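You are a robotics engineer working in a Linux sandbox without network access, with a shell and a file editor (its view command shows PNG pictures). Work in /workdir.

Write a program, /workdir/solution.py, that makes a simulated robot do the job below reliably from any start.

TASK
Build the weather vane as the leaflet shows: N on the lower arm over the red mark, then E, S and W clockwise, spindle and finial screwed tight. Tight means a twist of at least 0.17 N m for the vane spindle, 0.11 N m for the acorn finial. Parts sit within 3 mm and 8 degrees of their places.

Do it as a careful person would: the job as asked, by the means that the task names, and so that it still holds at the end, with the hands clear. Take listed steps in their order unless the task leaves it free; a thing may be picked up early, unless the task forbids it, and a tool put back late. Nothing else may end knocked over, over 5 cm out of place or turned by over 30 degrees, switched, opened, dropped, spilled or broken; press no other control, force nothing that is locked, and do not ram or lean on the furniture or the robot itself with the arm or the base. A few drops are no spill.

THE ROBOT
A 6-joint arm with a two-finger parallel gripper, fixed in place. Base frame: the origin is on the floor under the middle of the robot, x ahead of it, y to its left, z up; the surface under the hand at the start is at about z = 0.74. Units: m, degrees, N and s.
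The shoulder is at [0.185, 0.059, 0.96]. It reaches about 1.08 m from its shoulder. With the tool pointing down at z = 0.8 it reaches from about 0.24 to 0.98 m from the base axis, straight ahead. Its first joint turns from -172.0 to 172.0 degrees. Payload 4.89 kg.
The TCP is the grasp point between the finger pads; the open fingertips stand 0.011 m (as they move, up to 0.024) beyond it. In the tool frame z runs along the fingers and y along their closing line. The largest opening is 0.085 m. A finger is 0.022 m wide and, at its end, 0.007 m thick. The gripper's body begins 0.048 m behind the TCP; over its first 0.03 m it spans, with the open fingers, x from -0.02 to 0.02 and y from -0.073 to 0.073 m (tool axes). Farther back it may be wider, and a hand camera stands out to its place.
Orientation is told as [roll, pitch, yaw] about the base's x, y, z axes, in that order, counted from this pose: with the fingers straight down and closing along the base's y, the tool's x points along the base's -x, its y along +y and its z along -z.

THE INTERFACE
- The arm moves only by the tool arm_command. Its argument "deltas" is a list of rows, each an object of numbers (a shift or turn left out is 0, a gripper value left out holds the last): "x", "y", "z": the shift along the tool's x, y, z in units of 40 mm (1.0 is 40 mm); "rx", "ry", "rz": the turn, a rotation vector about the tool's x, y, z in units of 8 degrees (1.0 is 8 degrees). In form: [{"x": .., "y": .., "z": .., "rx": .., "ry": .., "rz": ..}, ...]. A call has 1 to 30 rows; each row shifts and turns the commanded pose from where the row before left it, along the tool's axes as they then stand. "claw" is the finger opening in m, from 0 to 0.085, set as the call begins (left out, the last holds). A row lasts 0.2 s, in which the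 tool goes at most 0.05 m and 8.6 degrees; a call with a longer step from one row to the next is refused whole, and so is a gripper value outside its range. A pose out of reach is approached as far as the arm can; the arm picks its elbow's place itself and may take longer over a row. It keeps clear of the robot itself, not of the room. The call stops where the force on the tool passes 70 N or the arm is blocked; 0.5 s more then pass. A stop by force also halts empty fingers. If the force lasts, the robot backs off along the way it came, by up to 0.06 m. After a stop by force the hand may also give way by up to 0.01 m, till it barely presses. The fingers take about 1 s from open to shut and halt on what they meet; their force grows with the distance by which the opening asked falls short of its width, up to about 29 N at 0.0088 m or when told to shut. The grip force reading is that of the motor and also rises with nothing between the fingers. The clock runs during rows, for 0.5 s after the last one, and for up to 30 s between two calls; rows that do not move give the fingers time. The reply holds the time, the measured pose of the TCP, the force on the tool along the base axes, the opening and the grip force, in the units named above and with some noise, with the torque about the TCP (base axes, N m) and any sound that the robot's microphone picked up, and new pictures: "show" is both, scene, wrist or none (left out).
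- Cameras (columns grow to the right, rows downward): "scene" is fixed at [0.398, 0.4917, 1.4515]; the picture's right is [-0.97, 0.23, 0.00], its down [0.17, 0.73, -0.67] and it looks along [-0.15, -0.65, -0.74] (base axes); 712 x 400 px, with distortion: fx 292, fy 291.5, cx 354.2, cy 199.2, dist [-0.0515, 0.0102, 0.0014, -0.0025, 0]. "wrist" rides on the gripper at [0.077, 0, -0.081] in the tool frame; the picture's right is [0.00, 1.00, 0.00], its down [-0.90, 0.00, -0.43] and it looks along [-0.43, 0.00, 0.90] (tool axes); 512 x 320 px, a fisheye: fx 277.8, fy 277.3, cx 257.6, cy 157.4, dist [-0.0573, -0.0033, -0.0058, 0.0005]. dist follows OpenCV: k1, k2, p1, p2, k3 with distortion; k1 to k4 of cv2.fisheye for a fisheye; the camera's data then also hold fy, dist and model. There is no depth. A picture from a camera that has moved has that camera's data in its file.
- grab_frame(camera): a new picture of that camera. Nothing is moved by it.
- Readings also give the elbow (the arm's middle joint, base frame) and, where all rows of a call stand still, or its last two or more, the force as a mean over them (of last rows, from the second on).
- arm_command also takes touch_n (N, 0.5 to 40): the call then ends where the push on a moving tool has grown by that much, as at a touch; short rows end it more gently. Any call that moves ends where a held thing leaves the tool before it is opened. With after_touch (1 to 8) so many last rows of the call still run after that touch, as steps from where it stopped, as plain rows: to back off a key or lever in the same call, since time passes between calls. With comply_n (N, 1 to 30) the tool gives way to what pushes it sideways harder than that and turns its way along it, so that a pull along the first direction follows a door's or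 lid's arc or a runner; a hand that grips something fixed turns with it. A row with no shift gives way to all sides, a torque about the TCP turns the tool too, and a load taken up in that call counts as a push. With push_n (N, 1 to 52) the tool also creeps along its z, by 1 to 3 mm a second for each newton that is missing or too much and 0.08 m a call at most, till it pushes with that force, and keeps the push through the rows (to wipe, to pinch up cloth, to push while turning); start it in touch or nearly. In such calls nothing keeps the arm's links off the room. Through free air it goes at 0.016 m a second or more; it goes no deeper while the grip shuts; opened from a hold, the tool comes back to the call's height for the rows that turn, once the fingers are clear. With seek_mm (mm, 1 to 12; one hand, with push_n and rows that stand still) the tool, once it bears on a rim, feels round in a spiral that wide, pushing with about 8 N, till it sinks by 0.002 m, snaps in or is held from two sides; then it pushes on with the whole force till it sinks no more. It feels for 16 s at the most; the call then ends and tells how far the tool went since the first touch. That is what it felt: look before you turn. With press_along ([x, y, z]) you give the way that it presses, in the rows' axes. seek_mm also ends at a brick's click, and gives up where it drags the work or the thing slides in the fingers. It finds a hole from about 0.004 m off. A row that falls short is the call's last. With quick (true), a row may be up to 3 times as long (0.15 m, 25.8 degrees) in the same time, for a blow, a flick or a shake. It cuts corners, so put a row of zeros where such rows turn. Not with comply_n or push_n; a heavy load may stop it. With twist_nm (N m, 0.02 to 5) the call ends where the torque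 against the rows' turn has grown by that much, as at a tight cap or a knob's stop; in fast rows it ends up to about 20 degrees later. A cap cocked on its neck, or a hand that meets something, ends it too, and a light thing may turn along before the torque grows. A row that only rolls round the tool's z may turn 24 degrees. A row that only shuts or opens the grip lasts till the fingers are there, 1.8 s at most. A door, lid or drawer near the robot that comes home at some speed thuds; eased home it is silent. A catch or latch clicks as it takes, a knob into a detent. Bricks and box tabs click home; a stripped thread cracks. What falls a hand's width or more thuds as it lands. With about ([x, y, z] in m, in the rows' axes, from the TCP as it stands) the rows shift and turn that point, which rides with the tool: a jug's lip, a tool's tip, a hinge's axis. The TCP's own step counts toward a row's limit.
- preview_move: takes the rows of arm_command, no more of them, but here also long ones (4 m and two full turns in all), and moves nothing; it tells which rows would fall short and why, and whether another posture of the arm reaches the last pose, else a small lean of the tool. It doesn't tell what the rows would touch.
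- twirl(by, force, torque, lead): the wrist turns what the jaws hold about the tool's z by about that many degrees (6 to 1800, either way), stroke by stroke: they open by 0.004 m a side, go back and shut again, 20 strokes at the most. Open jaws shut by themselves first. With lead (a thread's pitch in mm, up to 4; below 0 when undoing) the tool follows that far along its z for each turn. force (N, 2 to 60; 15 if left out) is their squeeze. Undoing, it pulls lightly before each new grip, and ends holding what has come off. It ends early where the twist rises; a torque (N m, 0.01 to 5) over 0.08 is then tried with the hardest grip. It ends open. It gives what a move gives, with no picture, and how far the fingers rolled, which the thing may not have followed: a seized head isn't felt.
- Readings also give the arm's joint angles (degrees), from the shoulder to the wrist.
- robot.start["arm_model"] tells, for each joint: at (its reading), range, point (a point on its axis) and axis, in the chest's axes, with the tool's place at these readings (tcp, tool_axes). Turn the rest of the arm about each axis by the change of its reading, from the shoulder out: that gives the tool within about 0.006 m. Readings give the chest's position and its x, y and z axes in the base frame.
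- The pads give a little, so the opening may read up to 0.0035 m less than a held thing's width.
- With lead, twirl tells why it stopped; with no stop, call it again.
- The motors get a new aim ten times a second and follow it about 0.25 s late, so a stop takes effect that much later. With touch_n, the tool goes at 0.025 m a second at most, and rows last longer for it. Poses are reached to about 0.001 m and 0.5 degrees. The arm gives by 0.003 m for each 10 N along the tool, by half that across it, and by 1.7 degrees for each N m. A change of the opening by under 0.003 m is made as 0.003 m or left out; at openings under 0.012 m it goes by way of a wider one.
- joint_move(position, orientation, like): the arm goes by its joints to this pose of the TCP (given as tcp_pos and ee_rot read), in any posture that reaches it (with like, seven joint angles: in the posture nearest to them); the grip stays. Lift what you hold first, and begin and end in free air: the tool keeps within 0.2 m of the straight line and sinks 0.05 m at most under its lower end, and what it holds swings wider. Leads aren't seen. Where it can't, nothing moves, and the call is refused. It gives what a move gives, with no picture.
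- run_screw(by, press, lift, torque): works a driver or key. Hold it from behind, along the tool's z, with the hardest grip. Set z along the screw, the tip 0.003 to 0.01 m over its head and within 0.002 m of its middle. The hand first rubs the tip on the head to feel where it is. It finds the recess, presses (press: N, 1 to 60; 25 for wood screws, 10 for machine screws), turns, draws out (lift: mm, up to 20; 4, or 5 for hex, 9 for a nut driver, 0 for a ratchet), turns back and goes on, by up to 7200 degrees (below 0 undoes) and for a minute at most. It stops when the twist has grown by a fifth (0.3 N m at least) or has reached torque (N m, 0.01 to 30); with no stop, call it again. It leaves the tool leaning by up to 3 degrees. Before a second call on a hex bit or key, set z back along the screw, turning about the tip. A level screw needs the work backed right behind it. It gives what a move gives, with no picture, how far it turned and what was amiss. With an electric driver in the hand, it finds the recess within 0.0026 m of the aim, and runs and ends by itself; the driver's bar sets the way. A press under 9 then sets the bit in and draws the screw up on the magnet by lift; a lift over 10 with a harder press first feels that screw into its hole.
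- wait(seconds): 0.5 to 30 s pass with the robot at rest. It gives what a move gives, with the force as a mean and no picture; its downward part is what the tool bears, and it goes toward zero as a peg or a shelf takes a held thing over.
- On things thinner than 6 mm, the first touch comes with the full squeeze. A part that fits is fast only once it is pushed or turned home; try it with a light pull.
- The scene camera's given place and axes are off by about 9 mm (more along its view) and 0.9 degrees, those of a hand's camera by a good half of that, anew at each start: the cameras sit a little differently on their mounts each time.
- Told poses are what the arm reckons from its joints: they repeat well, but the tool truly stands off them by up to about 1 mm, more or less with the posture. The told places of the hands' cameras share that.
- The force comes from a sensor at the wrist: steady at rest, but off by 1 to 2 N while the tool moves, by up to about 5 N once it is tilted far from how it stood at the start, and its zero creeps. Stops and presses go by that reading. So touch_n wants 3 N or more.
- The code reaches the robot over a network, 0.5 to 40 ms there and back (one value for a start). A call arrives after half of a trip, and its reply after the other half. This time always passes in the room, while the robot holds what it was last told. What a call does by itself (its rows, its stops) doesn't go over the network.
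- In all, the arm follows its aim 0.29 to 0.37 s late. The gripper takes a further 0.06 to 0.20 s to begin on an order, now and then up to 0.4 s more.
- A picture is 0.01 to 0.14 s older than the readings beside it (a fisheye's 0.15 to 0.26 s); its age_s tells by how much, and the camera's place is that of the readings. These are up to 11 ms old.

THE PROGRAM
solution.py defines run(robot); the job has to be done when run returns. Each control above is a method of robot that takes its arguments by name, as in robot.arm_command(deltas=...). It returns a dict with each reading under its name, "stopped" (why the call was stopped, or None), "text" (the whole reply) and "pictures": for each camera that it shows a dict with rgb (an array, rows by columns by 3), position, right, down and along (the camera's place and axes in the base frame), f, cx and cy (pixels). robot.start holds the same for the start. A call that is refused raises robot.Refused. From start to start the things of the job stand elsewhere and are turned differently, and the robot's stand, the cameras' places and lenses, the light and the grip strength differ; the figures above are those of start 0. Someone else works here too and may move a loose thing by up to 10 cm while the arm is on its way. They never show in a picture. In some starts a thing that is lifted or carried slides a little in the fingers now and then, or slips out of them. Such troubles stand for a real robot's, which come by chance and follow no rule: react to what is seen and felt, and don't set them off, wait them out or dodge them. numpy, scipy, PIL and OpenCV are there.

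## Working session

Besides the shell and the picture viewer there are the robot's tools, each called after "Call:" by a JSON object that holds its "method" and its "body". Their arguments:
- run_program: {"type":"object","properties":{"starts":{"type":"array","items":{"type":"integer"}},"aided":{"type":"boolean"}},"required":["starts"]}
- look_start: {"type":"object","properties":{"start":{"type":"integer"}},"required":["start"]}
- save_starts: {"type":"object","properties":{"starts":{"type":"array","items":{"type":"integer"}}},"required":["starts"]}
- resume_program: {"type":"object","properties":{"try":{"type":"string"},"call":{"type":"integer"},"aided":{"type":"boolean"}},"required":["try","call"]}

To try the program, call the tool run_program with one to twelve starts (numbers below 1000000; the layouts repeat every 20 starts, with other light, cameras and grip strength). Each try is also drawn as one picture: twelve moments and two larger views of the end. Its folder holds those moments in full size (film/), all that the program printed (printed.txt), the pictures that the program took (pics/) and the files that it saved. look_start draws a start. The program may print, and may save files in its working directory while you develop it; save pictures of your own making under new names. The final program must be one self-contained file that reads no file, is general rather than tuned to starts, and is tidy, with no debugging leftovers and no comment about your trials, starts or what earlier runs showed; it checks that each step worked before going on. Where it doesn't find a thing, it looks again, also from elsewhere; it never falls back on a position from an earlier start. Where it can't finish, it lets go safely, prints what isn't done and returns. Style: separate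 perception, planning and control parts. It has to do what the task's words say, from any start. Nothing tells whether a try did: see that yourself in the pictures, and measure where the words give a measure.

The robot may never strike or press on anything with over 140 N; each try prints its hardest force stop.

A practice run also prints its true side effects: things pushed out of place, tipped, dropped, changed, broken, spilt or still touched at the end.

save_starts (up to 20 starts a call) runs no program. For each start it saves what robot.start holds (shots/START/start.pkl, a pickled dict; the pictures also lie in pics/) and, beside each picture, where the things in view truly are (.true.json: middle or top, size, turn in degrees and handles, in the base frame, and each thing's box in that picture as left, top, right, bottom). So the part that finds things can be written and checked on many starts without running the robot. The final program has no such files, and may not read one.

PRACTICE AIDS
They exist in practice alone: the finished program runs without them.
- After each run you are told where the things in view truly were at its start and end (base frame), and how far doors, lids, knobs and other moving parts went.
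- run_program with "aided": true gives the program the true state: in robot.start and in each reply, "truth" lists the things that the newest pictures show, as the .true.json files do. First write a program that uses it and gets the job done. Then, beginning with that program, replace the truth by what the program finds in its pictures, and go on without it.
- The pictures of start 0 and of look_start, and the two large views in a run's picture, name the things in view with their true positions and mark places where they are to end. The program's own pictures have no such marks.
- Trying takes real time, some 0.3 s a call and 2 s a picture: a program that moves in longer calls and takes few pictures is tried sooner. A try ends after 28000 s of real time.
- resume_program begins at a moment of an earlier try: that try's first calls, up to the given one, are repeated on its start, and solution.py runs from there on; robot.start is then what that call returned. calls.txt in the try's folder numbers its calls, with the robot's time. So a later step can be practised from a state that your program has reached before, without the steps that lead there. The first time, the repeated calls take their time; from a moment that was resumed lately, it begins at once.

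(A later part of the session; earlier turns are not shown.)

```bash
cd /workdir; cat src/a_base.py src/b_kit.py src/c_camera.py
```

```text
"""Builds the weather vane of the leaflet with a six-joint arm and its hand camera.

The file has five parts: geometry and the kit's shapes, perception, planning, control, and the job itself.
Lengths are in metres and angles in degrees; the kit's drawings are written in millimetres.
"""
from collections import Counter
from contextlib import suppress
from dataclasses import dataclass, replace
from functools import cached_property, lru_cache
from itertools import product

import cv2
import numpy as np
from scipy.spatial import ConvexHull, cKDTree
from scipy.spatial.transform import Rotation

# ======================================================================================================================
# Geometry
# ======================================================================================================================

MM = 0.001
TABLE_Z = 0.74
X, Y, UP = np.eye(3)
FINGERS_DOWN = np.diag([-1.0, 1.0, -1.0])


def unit(v):
    return v / (np.linalg.norm(v, axis=-1, keepdims=True) + 1e-12)


def wrap(angle):
    return (angle + 180.0) % 360.0 - 180.0


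def heading(angle):
    return np.array([np.cos(np.radians(angle)), np.sin(np.radians(angle)), 0.0])


def bearing(v):
    return float(np.degrees(np.arctan2(v[1], v[0])))


def angle_between(a, b):
    return float(np.degrees(np.arccos(np.clip(unit(a) @ unit(b), -1.0, 1.0))))


def turn(rotvec):
    """Rotation matrix of a rotation vector in degrees."""
    return cv2.Rodrigues(np.radians(np.asarray(rotvec, float)))[0]


def rotvec_of(rotation):
    return Rotation.from_matrix(rotation).as_rotvec(degrees=True)


def swing(a, b):
    """Rotation vector of the shortest turn from direction a to direction b."""
    return unit(np.cross(a, b)) * angle_between(a, b)


class Pose:
    """A rigid placement: position p and rotation matrix R."""

    def __init__(self, p=(0.0, 0.0, 0.0), R=None):
        self.p = np.array(p, float)
        self.R = np.eye(3) if R is None else R

    def __mul__(self, other):
        return Pose(self.p + self.R @ other.p, self.R @ other.R)

    def __call__(self, points):
        return np.asarray(points) @ self.R.T + self.p

    def inverse(self):
        return Pose(-self.R.T @ self.p, self.R.T)

    def shifted(self, shift):
        return Pose(self.p + shift, self.R)

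    def raised(self, height):
        return self.shifted(UP * height)

    def turned(self, rotvec, about=None):
        about = self.p if about is None else about
        R = turn(rotvec)
        return Pose(about + R @ (self.p - about), R @ self.R)

    def gap(self, other):
        """Distance and angle to another pose."""
        return float(np.linalg.norm(self.p - other.p)), float(np.linalg.norm(rotvec_of(self.R.T @ other.R)))

    @property
    def yaw(self):
        return bearing(self.R[:, 0])

    @property
    def lean(self):
        return angle_between(self.R[:, 2], UP)


def upright(p, yaw=0.0):
    return Pose(p, turn(UP * yaw))


def quarters(pose):
    return [pose.turned(UP * angle) for angle in (0, 90, 180, 270)]


def hand_rotation(yaw, tilt=0.0):
    """Fingers down, the camera behind them as seen along yaw; a positive tilt swings the fingers away from it."""
    return turn(UP * yaw) @ turn(Y * -tilt) @ FINGERS_DOWN


# ======================================================================================================================
# The kit: every part is a set of convex pieces, with its origin at the bottom of its hole or tenon and z up as built
# ======================================================================================================================

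def lathe(*profile, sides=24):
    """Solid of revolution through (radius, height) pairs."""
    return np.vstack([[heading(a) * r + UP * z for a in np.arange(sides) * 360 / sides] for r, z in profile]) * MM


def block(xs, ys, zs):
    return np.array(list(product(xs, ys, zs)), float) * MM


def plate(outline, thickness):
    """Upright plate with an outline in x and z."""
    return np.array([(x, y, z) for x, z in outline for y in (-thickness / 2, thickness / 2)], float) * MM


def ball(radius, height):
    heights = radius * np.sin(np.linspace(-1, 1, 11) * np.arcsin(height / 2 / radius))
    return lathe(*[(np.sqrt(radius ** 2 - z ** 2), z + height / 2) for z in heights])


def letter(*strokes):
    """A letter on its bar and tenon; each stroke is a convex outline in x and z."""
    return [block((-6, 6), (-3, 3), (0, 16)), block((-17, 17), (-3, 3), (16, 20))] + [plate(s, 6) for s in strokes]


def bar(x0, x1, z0, z1):
    return list(product((x0, x1), (z0, z1)))


def slant(x0, z0, x1, z1, half):
    return [(x0 - half, z0), (x0 + half, z0), (x1 - half, z1), (x1 + half, z1)]


def bent(*spine):
    """Strokes, 6 mm wide, along a curved line."""
    spine = np.array(spine, float)
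    side = unit(np.gradient(spine, axis=0))[:, ::-1] * (3, -3)
    return [np.vstack([spine[i:i + 2] + side[i:i + 2], spine[i:i + 2] - side[i:i + 2]]) for i in range(len(spine) - 1)]


def skin(piece, spacing):
    """Points that cover the surface of a convex piece about evenly."""
    points = []
    for a, b, c in piece[ConvexHull(piece).simplices]:
        n = int(max(np.linalg.norm(b - a), np.linalg.norm(c - a), np.linalg.norm(c - b)) / spacing * 2) + 1
        u, v = np.triu_indices(n + 1)
        points.append(a + np.outer(u, b - a) / n + np.outer(n - v, c - a) / n)
    points = np.vstack([piece] + points)
    return points[np.unique(np.round(points / spacing), axis=0, return_index=True)[1]]


@dataclass(frozen=True)
class Grip:
    """Where the pads take a part (mm): the point between them, their closing line, the width there, and how far the
    fingertips should reach past that point. In a loose grip the part may turn to a smaller width."""
    point: tuple
    axis: tuple
    width: float
    depth: float
    loose: bool = False


@dataclass(eq=False)
class Kind:
    """A sort of part. Its rests are the turns about its x axis in which it can lie on the table, its tips those from
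    which it falls to a more upright rest. Its handles are grips that only serve to drag it. Its last pieces may be
    polished, and then mirror what is around them. A ball may lie any way up, which only its bore (radius) shows."""
    name: str
    tone: str
    pieces: list
    grips: tuple = ()
    rests: tuple = (0,)
    tips: tuple = ()
    handles: tuple = ()
    round: bool = False
    polished: int = 0
    bore: float = 0.0
    spacing: float = 3 * MM

    @cached_property
    def cloud(self):
        return np.vstack([skin(piece, self.spacing) for piece in self.pieces])

    @cached_property
    def corners(self):
        return np.vstack(self.pieces)

    @cached_property
    def middle(self):
        return (self.corners.min(0) + self.corners.max(0)) / 2

    @cached_property
    def radius(self):
        return float(np.linalg.norm(self.corners - self.middle, axis=1).max())

    def resting(self, rest, place=(0.0, 0.0), yaw=0.0):
        """The pose in which the part lies on the table with its middle over the place."""
        R = turn(UP * yaw) @ turn(X * rest)
        p = np.array([place[0], place[1], 0.0]) - R @ self.middle
        p[2] = TABLE_Z - (self.corners @ R[2]).min()
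        return Pose(p, R)


@dataclass(eq=False)
class Thing:
    kind: Kind
    pose: Pose

    @property
    def middle(self):
        return self.pose(self.kind.middle)

    @property
    def cloud(self):
        return self.pose(self.kind.cloud)

    @property
    def bottom(self):
        return float(self.pose(self.kind.corners)[:, 2].min())

    @property
    def rest(self):
        """The rest of its kind that is nearest to how it lies."""
        return min(self.kind.rests, key=lambda rest: angle_between(turn(X * rest)[2], self.pose.R[2]))


def round_part(name, tone, pieces, grip, rests, tips=(), bore=0.0):
    height, width, depth = grip
    return Kind(name, tone, pieces, (Grip((0, 0, height), Y, width, depth),), rests, tips, round=True, bore=bore)


def letter_part(name, pieces, aside, *edge_grips):
    """A letter is taken by its faces, off-centre if a pad could wedge between its strokes; lying flat, by its edges."""
    grips = Grip((aside, 0, 48), Y, 6, 12), Grip((0, 0, 18), X, 34, 1.8), *edge_grips
    return Kind(name, "brass", pieces, grips, (0, 90, -90))


PLATE = np.array([heading(quarter + a) * 14 + heading(quarter + 45) * 54 * np.sqrt(2) + UP * z
                  for quarter in (0, 90, 180, 270) for a in range(0, 91, 18) for z in (0, 12)]) * MM
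POST = Kind("post", "iron", [lathe((7.8, 12), (7.8, 92)), block((-5.5, 5.5), (-5.5, 5.5), (92, 106)),
                             lathe((4, 106), (4, 125), sides=12)])
FOOT = Kind("foot", "iron", [PLATE, *POST.pieces], spacing=4 * MM)
MARK = Kind("red mark", "copper", [np.array([(x, y, z) for x, y in ((35, -15.5), (35, 15.5), (65, 0))
                                             for z in (12, 12.3)]) * MM])
SKIRT = round_part("iron skirt", "iron", [lathe((26, 0), (26, 6), (21, 10), (13, 15)), lathe((13, 15), (12.5, 22))],
                   (3.5, 52, 2.3), (0, 180, 130), (45,))
LARGE_BALL = round_part("large copper ball", "copper", [ball(24, 42)], (21, 48, 17), (0, 90), bore=8.5)
COLLAR = round_part("wide brass collar", "brass", [lathe((12, 0), (14.5, 4), (14.5, 11), (12, 15))],
                    (7.5, 29, 6), (0, 90))
ARM = Kind("compass arm", "iron", [block((-94, 94), (-11, 11), (0, 8)), block((94, 116), (-8.5, 8.5), (0, 20)),
                                   block((-116, -94), (-8.5, 8.5), (0, 20))],
           (Grip((0, 0, 4), Y, 22, 2.8), Grip((0, 5, 4), UP, 8, 2)), (0, 90, 180), (50, 140),
           tuple(grip for end in (-1, 1) for grip in (
               Grip((75 * end, 0, 4), Y, 22, 2.8), Grip((75 * end, 5, 4), UP, 8, 2),
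               Grip((105 * end, 0, 19.5), X, 22, 1.5))))
WASHER = round_part("iron washer", "iron", [lathe((15.6, 0), (15.6, 8))], (4, 31, 2.8), (0,))
SPINDLE = Kind("spindle", "iron", [lathe((12, 0), (12, 30)), lathe((4, 30), (4, 98), sides=12),
                                   lathe((3, 98), (3, 107), sides=12)],
               (Grip((0, 0, 51), Y, 8, 11), Grip((0, 0, 20), Y, 24, 7)), (0, 90), round=True, polished=2)
NORTH = letter_part("letter N", letter(bar(-17, -11, 20, 63), bar(11, 17, 20, 63), slant(13.3, 20, -13.3, 63, 3.7)),
                    4, Grip((0, 0, 40), X, 34, 1.8))
EAST = letter_part("letter E", letter(bar(-17, -11, 20, 63), bar(-11, 17, 20, 26), bar(-11, 11.5, 38.5, 44.5),
                                      bar(-11, 17, 57, 63)), 0, Grip((-2.75, 0, 41.5), X, 28.5, 1.8))
SOUTH = letter_part("letter S", letter(*bent((12, 55), (7, 59), (0, 60), (-7, 59), (-12, 55.5), (-13, 50), (-10, 45),
                                             (10, 38), (13, 33), (12, 27), (7, 23.5), (0, 23), (-7, 24), (-12, 28))),
                    0, Grip((-0.5, 0, 54.5), X, 30, 1.8))
WEST = letter_part("letter W", letter(slant(-10.5, 20, -21.3, 63, 3.2), slant(-10.5, 20, 0, 54, 3.2),
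                                      slant(10.5, 20, 0, 54, 3.2), slant(10.5, 20, 21.3, 63, 3.2)),
                   0, Grip((0, 0, 45), X, 44, 1.8))
SMALL_BALL = round_part("small copper ball", "copper", [ball(16, 28)], (14, 32, 11), (0, 90), bore=4.5)
RING = round_part("small brass ring", "brass", [lathe((8, 0), (10, 2.5), (10, 5.5), (8, 8))], (4, 20, 2.8), (0,))
ARROW = Kind("vane arrow", "iron",
             [lathe((10, 0), (10, 26)), lathe((3, -100), (3, 108), sides=10) @ turn(Y * 90).T + UP * 13 * MM,
              plate([(107, 1.5), (107, 24.5), (150, 13)], 4),
              plate([(-90, 15), (-50, 15), (-50, 20), (-60, 27), (-80, 27), (-90, 20)], 4),
              plate(bar(-80, -60, 27, 42), 4), plate([(-84, 42), (-54, 42), (-40, 50), (-40, 56), (-107, 56)], 4)],
             (Grip((0, 0, 16), Y, 20, 10), Grip((0, 0, 23), X, 20, 3), Grip((-24, 0, 13), UP, 6, 7),
              Grip((24, 0, 13), UP, 6, 7)), (0, 90, -90),
             handles=(Grip((55, 0, 13), UP, 6, 3), Grip((90, 0, 13), UP, 6, 3), Grip((-66, 0, 33), UP, 46, 1.5)))
FINIAL = round_part("acorn finial", "brass",
                    [lathe((8, 0), (9, 1.5), (9, 4), (7, 10)),
                     lathe((7, 10), (10, 13), (11.6, 16.5), (12, 20), (11, 24), (8.5, 28.5), (5.5, 32.5)),
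                     lathe((5.5, 32.5), (0.7, 41))], (19.5, 24, 7), (0, 83, 115))
LETTERS = (NORTH, SOUTH, EAST, WEST)
RACK = Kind("letter rack", "pale", [block((-140, 140), (-30, 30), (0, 24))], spacing=4 * MM)
RACK_SLOTS = [Pose((x * MM, 0, 9 * MM)) for x in (-105, -35, 35, 105)]
FIXTURES = (RACK,
            Kind("peg block", "pale", [block((-50, 50), (-30, 30), (0, 12)), lathe((4, 12), (4, 32), sides=8)]),
            Kind("cradle", "pale", [block((54, 66), (-50, 50), (0, 12)), block((-66, -54), (-50, 50), (0, 12)),
                                    block((-54, 54), (-12, 12), (0, 4))]))
LEAFLET = Kind("leaflet", "white", [np.array([(x, y + s * 0.47, 15 + s * 0.883) for x in (-210, 210)
                                              for y in (0, 8) for s in (0, 300)]) * MM], spacing=10 * MM)

# The gripper in the tool frame, as boxes (low corner, high corner).
EYE = Pose((0.077, 0.0, -0.081), np.array([(0, 1, 0), (-0.9026, 0, -0.4305), (-0.4305, 0, 0.9026)]).T)
MAX_OPENING = 0.085


def fingertip(opening):
    """How far the fingertips stand beyond the TCP."""
    return float(np.interp(opening / MM, (0, 12, 25, 40, 55, 70, 85), (23.8, 24.4, 24, 22.4, 19.6, 15.9, 10.5))) * MM


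@lru_cache(maxsize=256)
def finger_boxes(opening):
    inner, tip = opening / 2 / MM, fingertip(opening) / MM
    right = np.array([((-11, inner, tip - 8), (11, inner + 7.5, tip)),
                      ((-11, inner, tip - 38), (11, inner + 13, tip - 8)),
                      ((-14, inner + 2, tip - 52), (14, inner + 30, tip - 39)),
                      ((-19, inner + 8, -60), (19, inner * 0.6 + 48, tip - 50))]) * MM
    left = right * (1, -1, 1)
    return np.sort(np.vstack([right, left]), axis=1)


@lru_cache(maxsize=256)
def hand_boxes(opening):
    span, knuckles = 67 + 7 * opening / MAX_OPENING, 78 + 20 * opening / MAX_OPENING
    body = [((-20, -span, -knuckles), (20, span, -48)), ((-20, -44, -107), (20, 44, -78)),
            ((-39, -39, -160), (39, 39, -107)), ((-46, -46, -300), (46, 46, -160))]
    fittings = [((62, -17, -125), (107, 17, -79)), ((39, -8, -137), (70, 8, -108)), ((-61, -22, -129), (-32, 22, -83))]
    return np.vstack([finger_boxes(opening), np.array(body + fittings) * MM])


@dataclass(frozen=True)
class Step:
    """One part of the leaflet (mm over the table): the height of its seat, the height at which it meets its post or
    socket, where it stands and how it is turned against the red mark, and for a screw the twist that is tight."""
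    kind: Kind
    seat: float
    entry: float
    place: tuple = (0, 0)
    yaw: float = 0.0
    tight: float = 0.0

    def thing(self, foot):
        return Thing(self.kind, foot * upright(np.array([*self.place, self.seat]) * MM, self.yaw))

    def goals(self, foot):
        """All poses of the part that look the same."""
        pose = self.thing(foot).pose
        spacing = 15 if self.kind.round else 180 if self.kind is ARM else 360
        return [pose.turned(UP * spin) for spin in range(0, 360, spacing)]


STEPS = (Step(SKIRT, 12, 125), Step(LARGE_BALL, 34, 125), Step(COLLAR, 76, 125),
         Step(ARM, 92, 125), Step(ARM, 100, 125, yaw=90), Step(WASHER, 108, 125), Step(SPINDLE, 116, 125, tight=0.17),
         Step(NORTH, 97, 112, (105, 0)), Step(SOUTH, 97, 112, (-105, 0)),
         Step(EAST, 105, 120, (0, -105), 90), Step(WEST, 105, 120, (0, 105), 90),
         Step(SMALL_BALL, 146, 223), Step(RING, 174, 223), Step(ARROW, 182, 223), Step(RING, 208, 223),
         Step(FINIAL, 216, 223, tight=0.11))


@dataclass(frozen=True)
class Play:
    """A kind of part that can turn on the vane, and the turn that is left alone. To set it straight, the fingertips
    close to the opening about one of the spots (mm)."""
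    kind: Kind
    allowed: float
    spots: tuple
    opening: float


ARM_PLAY = Play(ARM, 0.7, ((-105, 0, 10), (105, 0, 10)), 16)
STRAIGHTEN_AFTER = {SPINDLE: [ARM_PLAY], WEST: [ARM_PLAY],
                    FINIAL: [replace(ARM_PLAY, allowed=1.1), Play(ARROW, 3.0, ((58, 0, 5), (80, 0, 5)), 8)]}


# ======================================================================================================================
# Perception
# ======================================================================================================================

class Camera:
    """The hand's fisheye as it stood for one picture."""

    def __init__(self, picture):
        u, _, v = np.linalg.svd(np.array([picture["right"], picture["down"], picture["along"]], float).T)
        self.told = self.pose = Pose(picture["position"], u @ v)
        self.focal = np.array([picture["f"], picture["fy"]], float)
        self.middle = np.array([picture["cx"], picture["cy"]], float)
        self.dist = np.array(picture["dist"], float)

    def correct(self, mount):
        """Applies the mount's error: a shift and a rotation vector in the camera's own axes."""
        self.pose = self.told * Pose(mount[:3], turn(mount[3:]))

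    def project(self, points):
        return self.project_local((np.asarray(points) - self.pose.p) @ self.pose.R)

    def project_local(self, q):
        radius = np.hypot(q[..., 0], q[..., 1]) + 1e-12
        angle = np.minimum(np.arctan2(radius, q[..., 2]), 1.25)
        a2, k = angle * angle, self.dist
        scale = angle * (1 + a2 * (k[0] + a2 * (k[1] + a2 * (k[2] + a2 * k[3])))) / radius
        return q[..., :2] * scale[..., None] * self.focal + self.middle
```

```bash
cd /workdir; cat src/d_see.py
```

```text
def ramp(values, low, high):
    return np.clip((values - low) / (high - low), 0.0, 1.0)


def sample(image, pixels):
    """Bilinear values of an image at an array of (column, row) pairs; zero outside it."""
    flat = np.asarray(pixels, np.float32).reshape(-1, 2)
    padded = np.zeros((len(flat) // 1024 + 1, 1024, 2), np.float32)
    padded.reshape(-1, 2)[:len(flat)] = flat
    values = cv2.remap(image, padded, None, cv2.INTER_LINEAR)
    return values.reshape(-1, *image.shape[2:])[:len(flat)].reshape(np.shape(pixels)[:-1] + image.shape[2:])


def disc(radius):
    return cv2.getStructuringElement(cv2.MORPH_ELLIPSE, (2 * radius + 1, 2 * radius + 1))


def contours(camera, pieces, pose, step=3.0):
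    """For each convex piece the points of its outline, about step pixels apart: in the room and in the picture."""
    view = unit(pose(np.vstack(pieces).mean(0)) - camera.pose.p)
    frame = turn(swing(UP, view))
    loops = []
    for piece in pieces:
        corners = pose(piece)
        local = (corners - camera.pose.p) @ frame
        flat = local[:, :2] / np.maximum(local[:, 2:], 1e-3)
        order = cv2.convexHull(np.float32(flat * 1000), returnPoints=False)[:, 0]
        order = np.append(order, order[0])
        length = np.append(0, np.cumsum(np.linalg.norm(np.diff(camera.project(corners[order]), axis=0), axis=1)))
        marks = np.union1d(length, np.arange(0, length[-1], step))
        points = np.stack([np.interp(marks, length, corners[order, i]) for i in range(3)], axis=1)
        loops.append((points, camera.project(points)))
    return loops


def paint(shape, loops):
    mask = np.zeros(shape, np.uint8)
    for _, pixels in loops:
        cv2.fillPoly(mask, [np.int32(np.round(pixels * 16))], 1, shift=4)
    return mask


class Picture:
    """A picture of the hand camera, with its colours told against the table's wood."""

    def __init__(self, data, tool, opening, load=None):
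        self.camera = Camera(data)
        self.rgb = np.array(data["rgb"], np.uint8)
        self.shape = self.rgb.shape[:2]
        self.tool, self.opening, self.load = tool, opening, load

    def mount(self, error, margin):
        """Takes on the camera's calibration and marks the pixels that the hand leaves free."""
        self.camera.correct(error)
        rows, columns = np.indices(self.shape)
        in_lens = np.hypot(columns - self.camera.middle[0], rows - self.camera.middle[1]) < 0.92 * self.camera.focal[0]
        boxes = [np.array(list(product(*box.T))) for box in finger_boxes(self.opening)]
        hidden = paint(self.shape, [contours(self.camera, [box], self.tool, 12)[0] for box in boxes])
        hidden = cv2.dilate(hidden, disc(margin)) | self.covered_by([self.load] if self.load else [], 8)
        self.free = np.uint8(in_lens & (hidden == 0))
        self.free[[0, 1, -2, -1]] = self.free[:, [0, 1, -2, -1]] = 0

    def covered_by(self, things, margin=1):
        loops = [loop for t in things if self.faces(t) for loop in contours(self.camera, t.kind.pieces, t.pose, 12)]
        return cv2.dilate(paint(self.shape, loops), disc(margin))

    def faces(self, thing):
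        ray = thing.middle - self.camera.pose.p
        spread = np.degrees(np.arctan2(thing.kind.radius, np.linalg.norm(ray)))
        return angle_between(ray, self.camera.pose.R[:, 2]) < 55 + spread

    def develop(self, wood):
        """Makes two maps for each material: how much a pixel is of it (tones), and one that drops at its rim."""
        smooth = cv2.GaussianBlur(np.float32(self.rgb), (0, 0), 0.7)
        for _ in range(2):
            r, g, b = np.moveaxis(smooth / wood, 2, 0)
            level = (r + g) / 2 + 6
            yellow, red = ((r + g) / 2 - b) / level, (r - g) / level
            like_wood = (abs(yellow) < 0.13) & (abs(red) < 0.08) & (level > 30) & (self.free > 0)
            fine = smooth[like_wood & (smooth[..., 0] < 245)]
            if len(fine) > 5000:
                wood = np.float32(np.median(fine / fine[:, 1:2], axis=0))
        light = local_mean(r, like_wood)
        for _ in range(2):
            light = local_mean(r, like_wood & (r > 0.8 * light) & (r < 1.15 * light))
        shade = r / light
        copper = ramp(red - 0.3 * np.maximum(yellow, 0), 0.08, 0.2)
        brass = ramp(yellow, 0.12, 0.28) * (1 - copper)
        grey = ramp(-yellow, 0.12, 0.28)
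        iron = np.maximum(ramp(-shade, -0.8, -0.55), grey * ramp(-shade, -1.0, -0.85)) * (1 - brass) * (1 - copper)
        pale = ramp(np.maximum(r, b) / light, 1.09, 1.19) * (1 - brass) * (1 - copper)
        under_brass = cv2.morphologyEx(np.maximum(pale, brass), cv2.MORPH_CLOSE, disc(7)) * cv2.dilate(brass, disc(10))
        pale = np.maximum(pale, under_brass)
        tones = {"iron": iron, "brass": brass, "copper": copper, "pale": pale, "wood": like_wood,
                 "white": grey * ramp(shade, 0.6, 0.85)}
        r, g, b = np.moveaxis(cv2.GaussianBlur(np.float32(self.rgb), (0, 0), 0.6) / wood / light[..., None], 2, 0)
        edges = {"iron": 0.35 * b - r, "brass": (r + g) / 2 - b, "copper": r - g, "white": b - r, "pale": g,
                 "dark": -0.3 * np.log((r + g + b) / 3 + 0.06)}
        self.tones = {name: np.uint8(values * 255.0) for name, values in tones.items()}
        self.edges = {name: np.int16(np.clip(values, -30, 30) * 1000) for name, values in edges.items()}
        return wood

    def tone(self, name):
        return self.tones[name] * np.float32(1 / 255)

    def edge(self, name, pixels):
        return sample(self.edges[name], pixels) * np.float32(0.001)


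def local_mean(values, chosen):
    """Smooth mean of the chosen pixels, carried on over the gaps between them."""
    small = cv2.resize(np.dstack([values * chosen, chosen]).astype(np.float32), None, fx=0.25, fy=0.25,
                       interpolation=cv2.INTER_AREA)
    both = cv2.GaussianBlur(small, (0, 0), 3) + 0.02 * cv2.GaussianBlur(small, (0, 0), 12) + (1e-4, 1e-6)
    return cv2.resize(np.float32(both[..., 0] / both[..., 1]), values.shape[::-1], interpolation=cv2.INTER_LINEAR)


def wood_colour(pictures):
    """The table's colour, with green as one: the warm share of what the pictures show, short of brass and copper."""
    colours = np.vstack([cv2.blur(np.float32(p.rgb), (5, 5))[::4, ::4][p.free[::4, ::4] > 0] for p in pictures])
    colours = colours[(colours[:, 1] > 25) & (colours[:, 0] < 245)]
    warmth = colours[:, 0] / (colours[:, 2] + 1)
    colours = colours[(warmth > np.percentile(warmth, 78)) & (warmth < np.percentile(warmth, 94))]
    return np.float32(np.median(colours / colours[:, 1:2], axis=0))


def outline(picture, thing):
    """Points along a thing's outline: in the room, in the picture, the outward normals there, and their spacing."""
    loops = contours(picture.camera, thing.kind.pieces, thing.pose)
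    points = np.vstack([(p[1:] + p[:-1]) / 2 for p, _ in loops])
    steps = np.vstack([np.diff(uv, axis=0) for _, uv in loops])
    pixels, normal = picture.camera.project(points), unit(steps[:, ::-1] * (1, -1))
    outer = sample(np.float32(paint(picture.shape, loops)), pixels + 2.2 * normal) < 0.3
    return points[outer], pixels[outer], normal[outer], steps[outer]


def darker_within(thing, shifts, pictures, masks):
    """For each shift of a thing, the share of its outline where the pictures are darker within than without."""
    total, length = np.zeros(len(shifts)), 1e-6
    for picture, mask in zip(pictures, masks):
        points, _, normal, steps = outline(picture, thing)
        pixels, weight = picture.camera.project(points + shifts[:, None]), np.linalg.norm(steps, axis=1)
        within, without = pixels - 1.3 * normal, pixels + 1.3 * normal
        drop = picture.edge("dark", within) - picture.edge("dark", without)
        total += (ramp(drop, 0.015, 0.06) * sample(mask, within) * sample(mask, without)) @ weight
        length += weight.sum()
    return total / length


def aim_of_bore(ball, pictures, masks):
    """The turn about x and the yaw that put a ball's bore where the pictures show a dark mouth."""
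    aims = [(0, 0)] + list(product(range(36, 91, 6), range(0, 360, 6)))
    turns = np.array([turn(UP * yaw) @ turn(X * tilt) for tilt, yaw in aims])
    rings = np.array([lathe((share * ball.kind.bore, 0), sides=16) for share in (0.75, 1.35)])
    scores = np.zeros(len(aims))
    for (picture, mask), axes in product(zip(pictures, masks), (turns[..., 2], -turns[..., 2])):
        camera, mouths = picture.camera, ball.middle + axes * ball.kind.middle[2]
        shade = np.percentile(picture.edge("dark", camera.project(0.8 * ball.cloud + 0.2 * ball.middle)), 60)
        pixels = camera.project(mouths[:, None] + rings[:, None] @ turns.transpose(0, 2, 1))
        within, without = ramp(picture.edge("dark", pixels) - shade, 0.0, 0.14)
        facing = ramp((unit(camera.pose.p - mouths) * axes).sum(1), 0.05, 0.4)
        scores += ((within - without - 0.25) * sample(mask, pixels[0])).mean(1) * facing
    return aims[np.argmax(scores)]


def edge_offsets(picture, thing, reach, free):
    """Where the picture's edges lie against a thing's outline.

    Gives for each outline point: its place, the outward pixels per metre that it moves, the edge's outward offset in
    pixels, the edge's strength (0 to 1) and the length of outline that the point stands for."""
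    camera = picture.camera
    points, pixels, normal, steps = outline(picture, thing)
    seen = (sample(free, pixels + 2 * normal) > 0.99) & (sample(free, pixels - 2 * normal) > 0.99)
    points, steps, normal, pixels = points[seen], steps[seen], normal[seen], pixels[seen]
    offsets = np.arange(-reach - 1.5, reach + 1.6, 0.5)
    across = pixels[:, None] + offsets[:, None] * normal[:, None]
    sideways = unit(steps)[:, None] * 0.8
    profile = sum(picture.edge(thing.kind.tone, across + k * sideways) for k in (-1, 0, 1)) / 3
    drop = (profile[:, :-4] - profile[:, 4:]) * (sample(free, across[:, 2:-2]) > 0.5)
    best = 1 + np.argmax((drop * np.exp(-0.5 * (offsets[2:-2] / reach) ** 2))[:, 1:-1], axis=1)
    before, peak, after = (drop[np.arange(len(best)), best + k] for k in (-1, 0, 1))
    fraction = np.clip(0.5 * (before - after) / np.minimum(before - 2 * peak + after, -1e-6), -1, 1)
    offset = offsets[2:-2][best] + 0.5 * fraction
    slope = np.stack([((camera.project(points + axis * 1e-4) - pixels) * normal).sum(1) for axis in np.eye(3)], 1) * 1e4
    return points, slope, offset, ramp(peak, 0.03, 0.12), np.linalg.norm(steps, axis=1) / 3


def robust_step(jacobian, offset, weight, scale, prior_offset, prior_sigma):
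    """Least-squares step that fits the offsets, heeds the priors and pays little attention to strays."""
    step = np.zeros(jacobian.shape[1])
    for spread in (3 * scale, 1.5 * scale, scale, scale):
        w = weight / (1 + ((offset - jacobian @ step) / spread) ** 2) ** 2
        step = np.linalg.solve(jacobian.T * w @ jacobian + np.diag(prior_sigma ** -2.0),
                               jacobian.T * w @ offset + prior_offset / prior_sigma ** 2)
    return step


def fit(thing, pictures, slack, reaches=(6, 3, 2), masks=None):
    """Moves a thing so that its outline meets the edges in the pictures.

    slack holds how far it may be expected to shift along x, y, z and turn about them. Gives the moved thing and the
    share of its visible outline that lies on an edge."""
    masks = masks or [p.free for p in pictures]
    slack = np.array(slack, float) + 1e-7
    moved, total, support = Thing(thing.kind, thing.pose), np.zeros(6), 0.0
    for reach in reaches:
        found = [edge_offsets(p, moved, reach, m) for p, m in zip(pictures, masks) if p.faces(moved)]
        if sum(len(f[0]) for f in found) < 6:
            return moved, 0.0
        points, slope, offset, strength, length = (np.concatenate(part) for part in zip(*found))
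        weight = strength * length
        jacobian = np.hstack([slope, np.radians(np.cross(points - moved.middle, slope)), np.ones((len(offset), 1))])
        step = robust_step(jacobian, offset, weight, 0.4 + reach / 4, np.append(-total, 0), np.append(slack, 0.1))
        moved = Thing(thing.kind, moved.pose.turned(step[3:6], moved.middle).shifted(step[:3]))
        total += step[:6]
        support = float(np.mean((abs(offset - jacobian @ step) < 1) & (weight > 0)))
    return moved, support


def calibrate(foot, pictures):
    """Finds how the camera sits on its mount, together with the foot's pose, from pictures of the foot."""
    error = np.zeros(6)
    sigma = np.array([0.006] * 3 + [0.8] * 3 + [0.02, 0.02, 0.0007, 5.0, 0.3, 0.3])
    for reach in (22, 16, 10, 6, 4, 3, 2, 2):
        rows = []
        for picture in pictures:
            picture.mount(error, 10)
            eye = picture.camera.pose
            for column, kind in enumerate((FOOT, MARK)):
                points, slope, offset, strength, length = edge_offsets(picture, Thing(kind, foot), reach, picture.free)
                local = slope @ eye.R
                rows.append(np.column_stack([-local, -np.radians(np.cross((points - eye.p) @ eye.R, local)), slope,
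                                             np.radians(np.cross(points - foot.p, slope)[:, 2]),
                                             np.tile(np.eye(2)[column], (len(offset), 1)), offset, strength * length]))
        rows = np.vstack(rows)
        prior = np.concatenate([-error, [0, 0, TABLE_Z - foot.p[2], 0, 0, 0]])
        step = robust_step(rows[:, :12], rows[:, 12], rows[:, 13], 0.3 + reach / 5, prior, sigma)
        error += step[:6]
        foot = foot.turned(UP * step[9]).shifted(step[6:9])
    misfit = abs(rows[:, 12] - rows[:, :12] @ step)[rows[:, 13] > 0.3]
    return error, foot, float(np.median(misfit))
```

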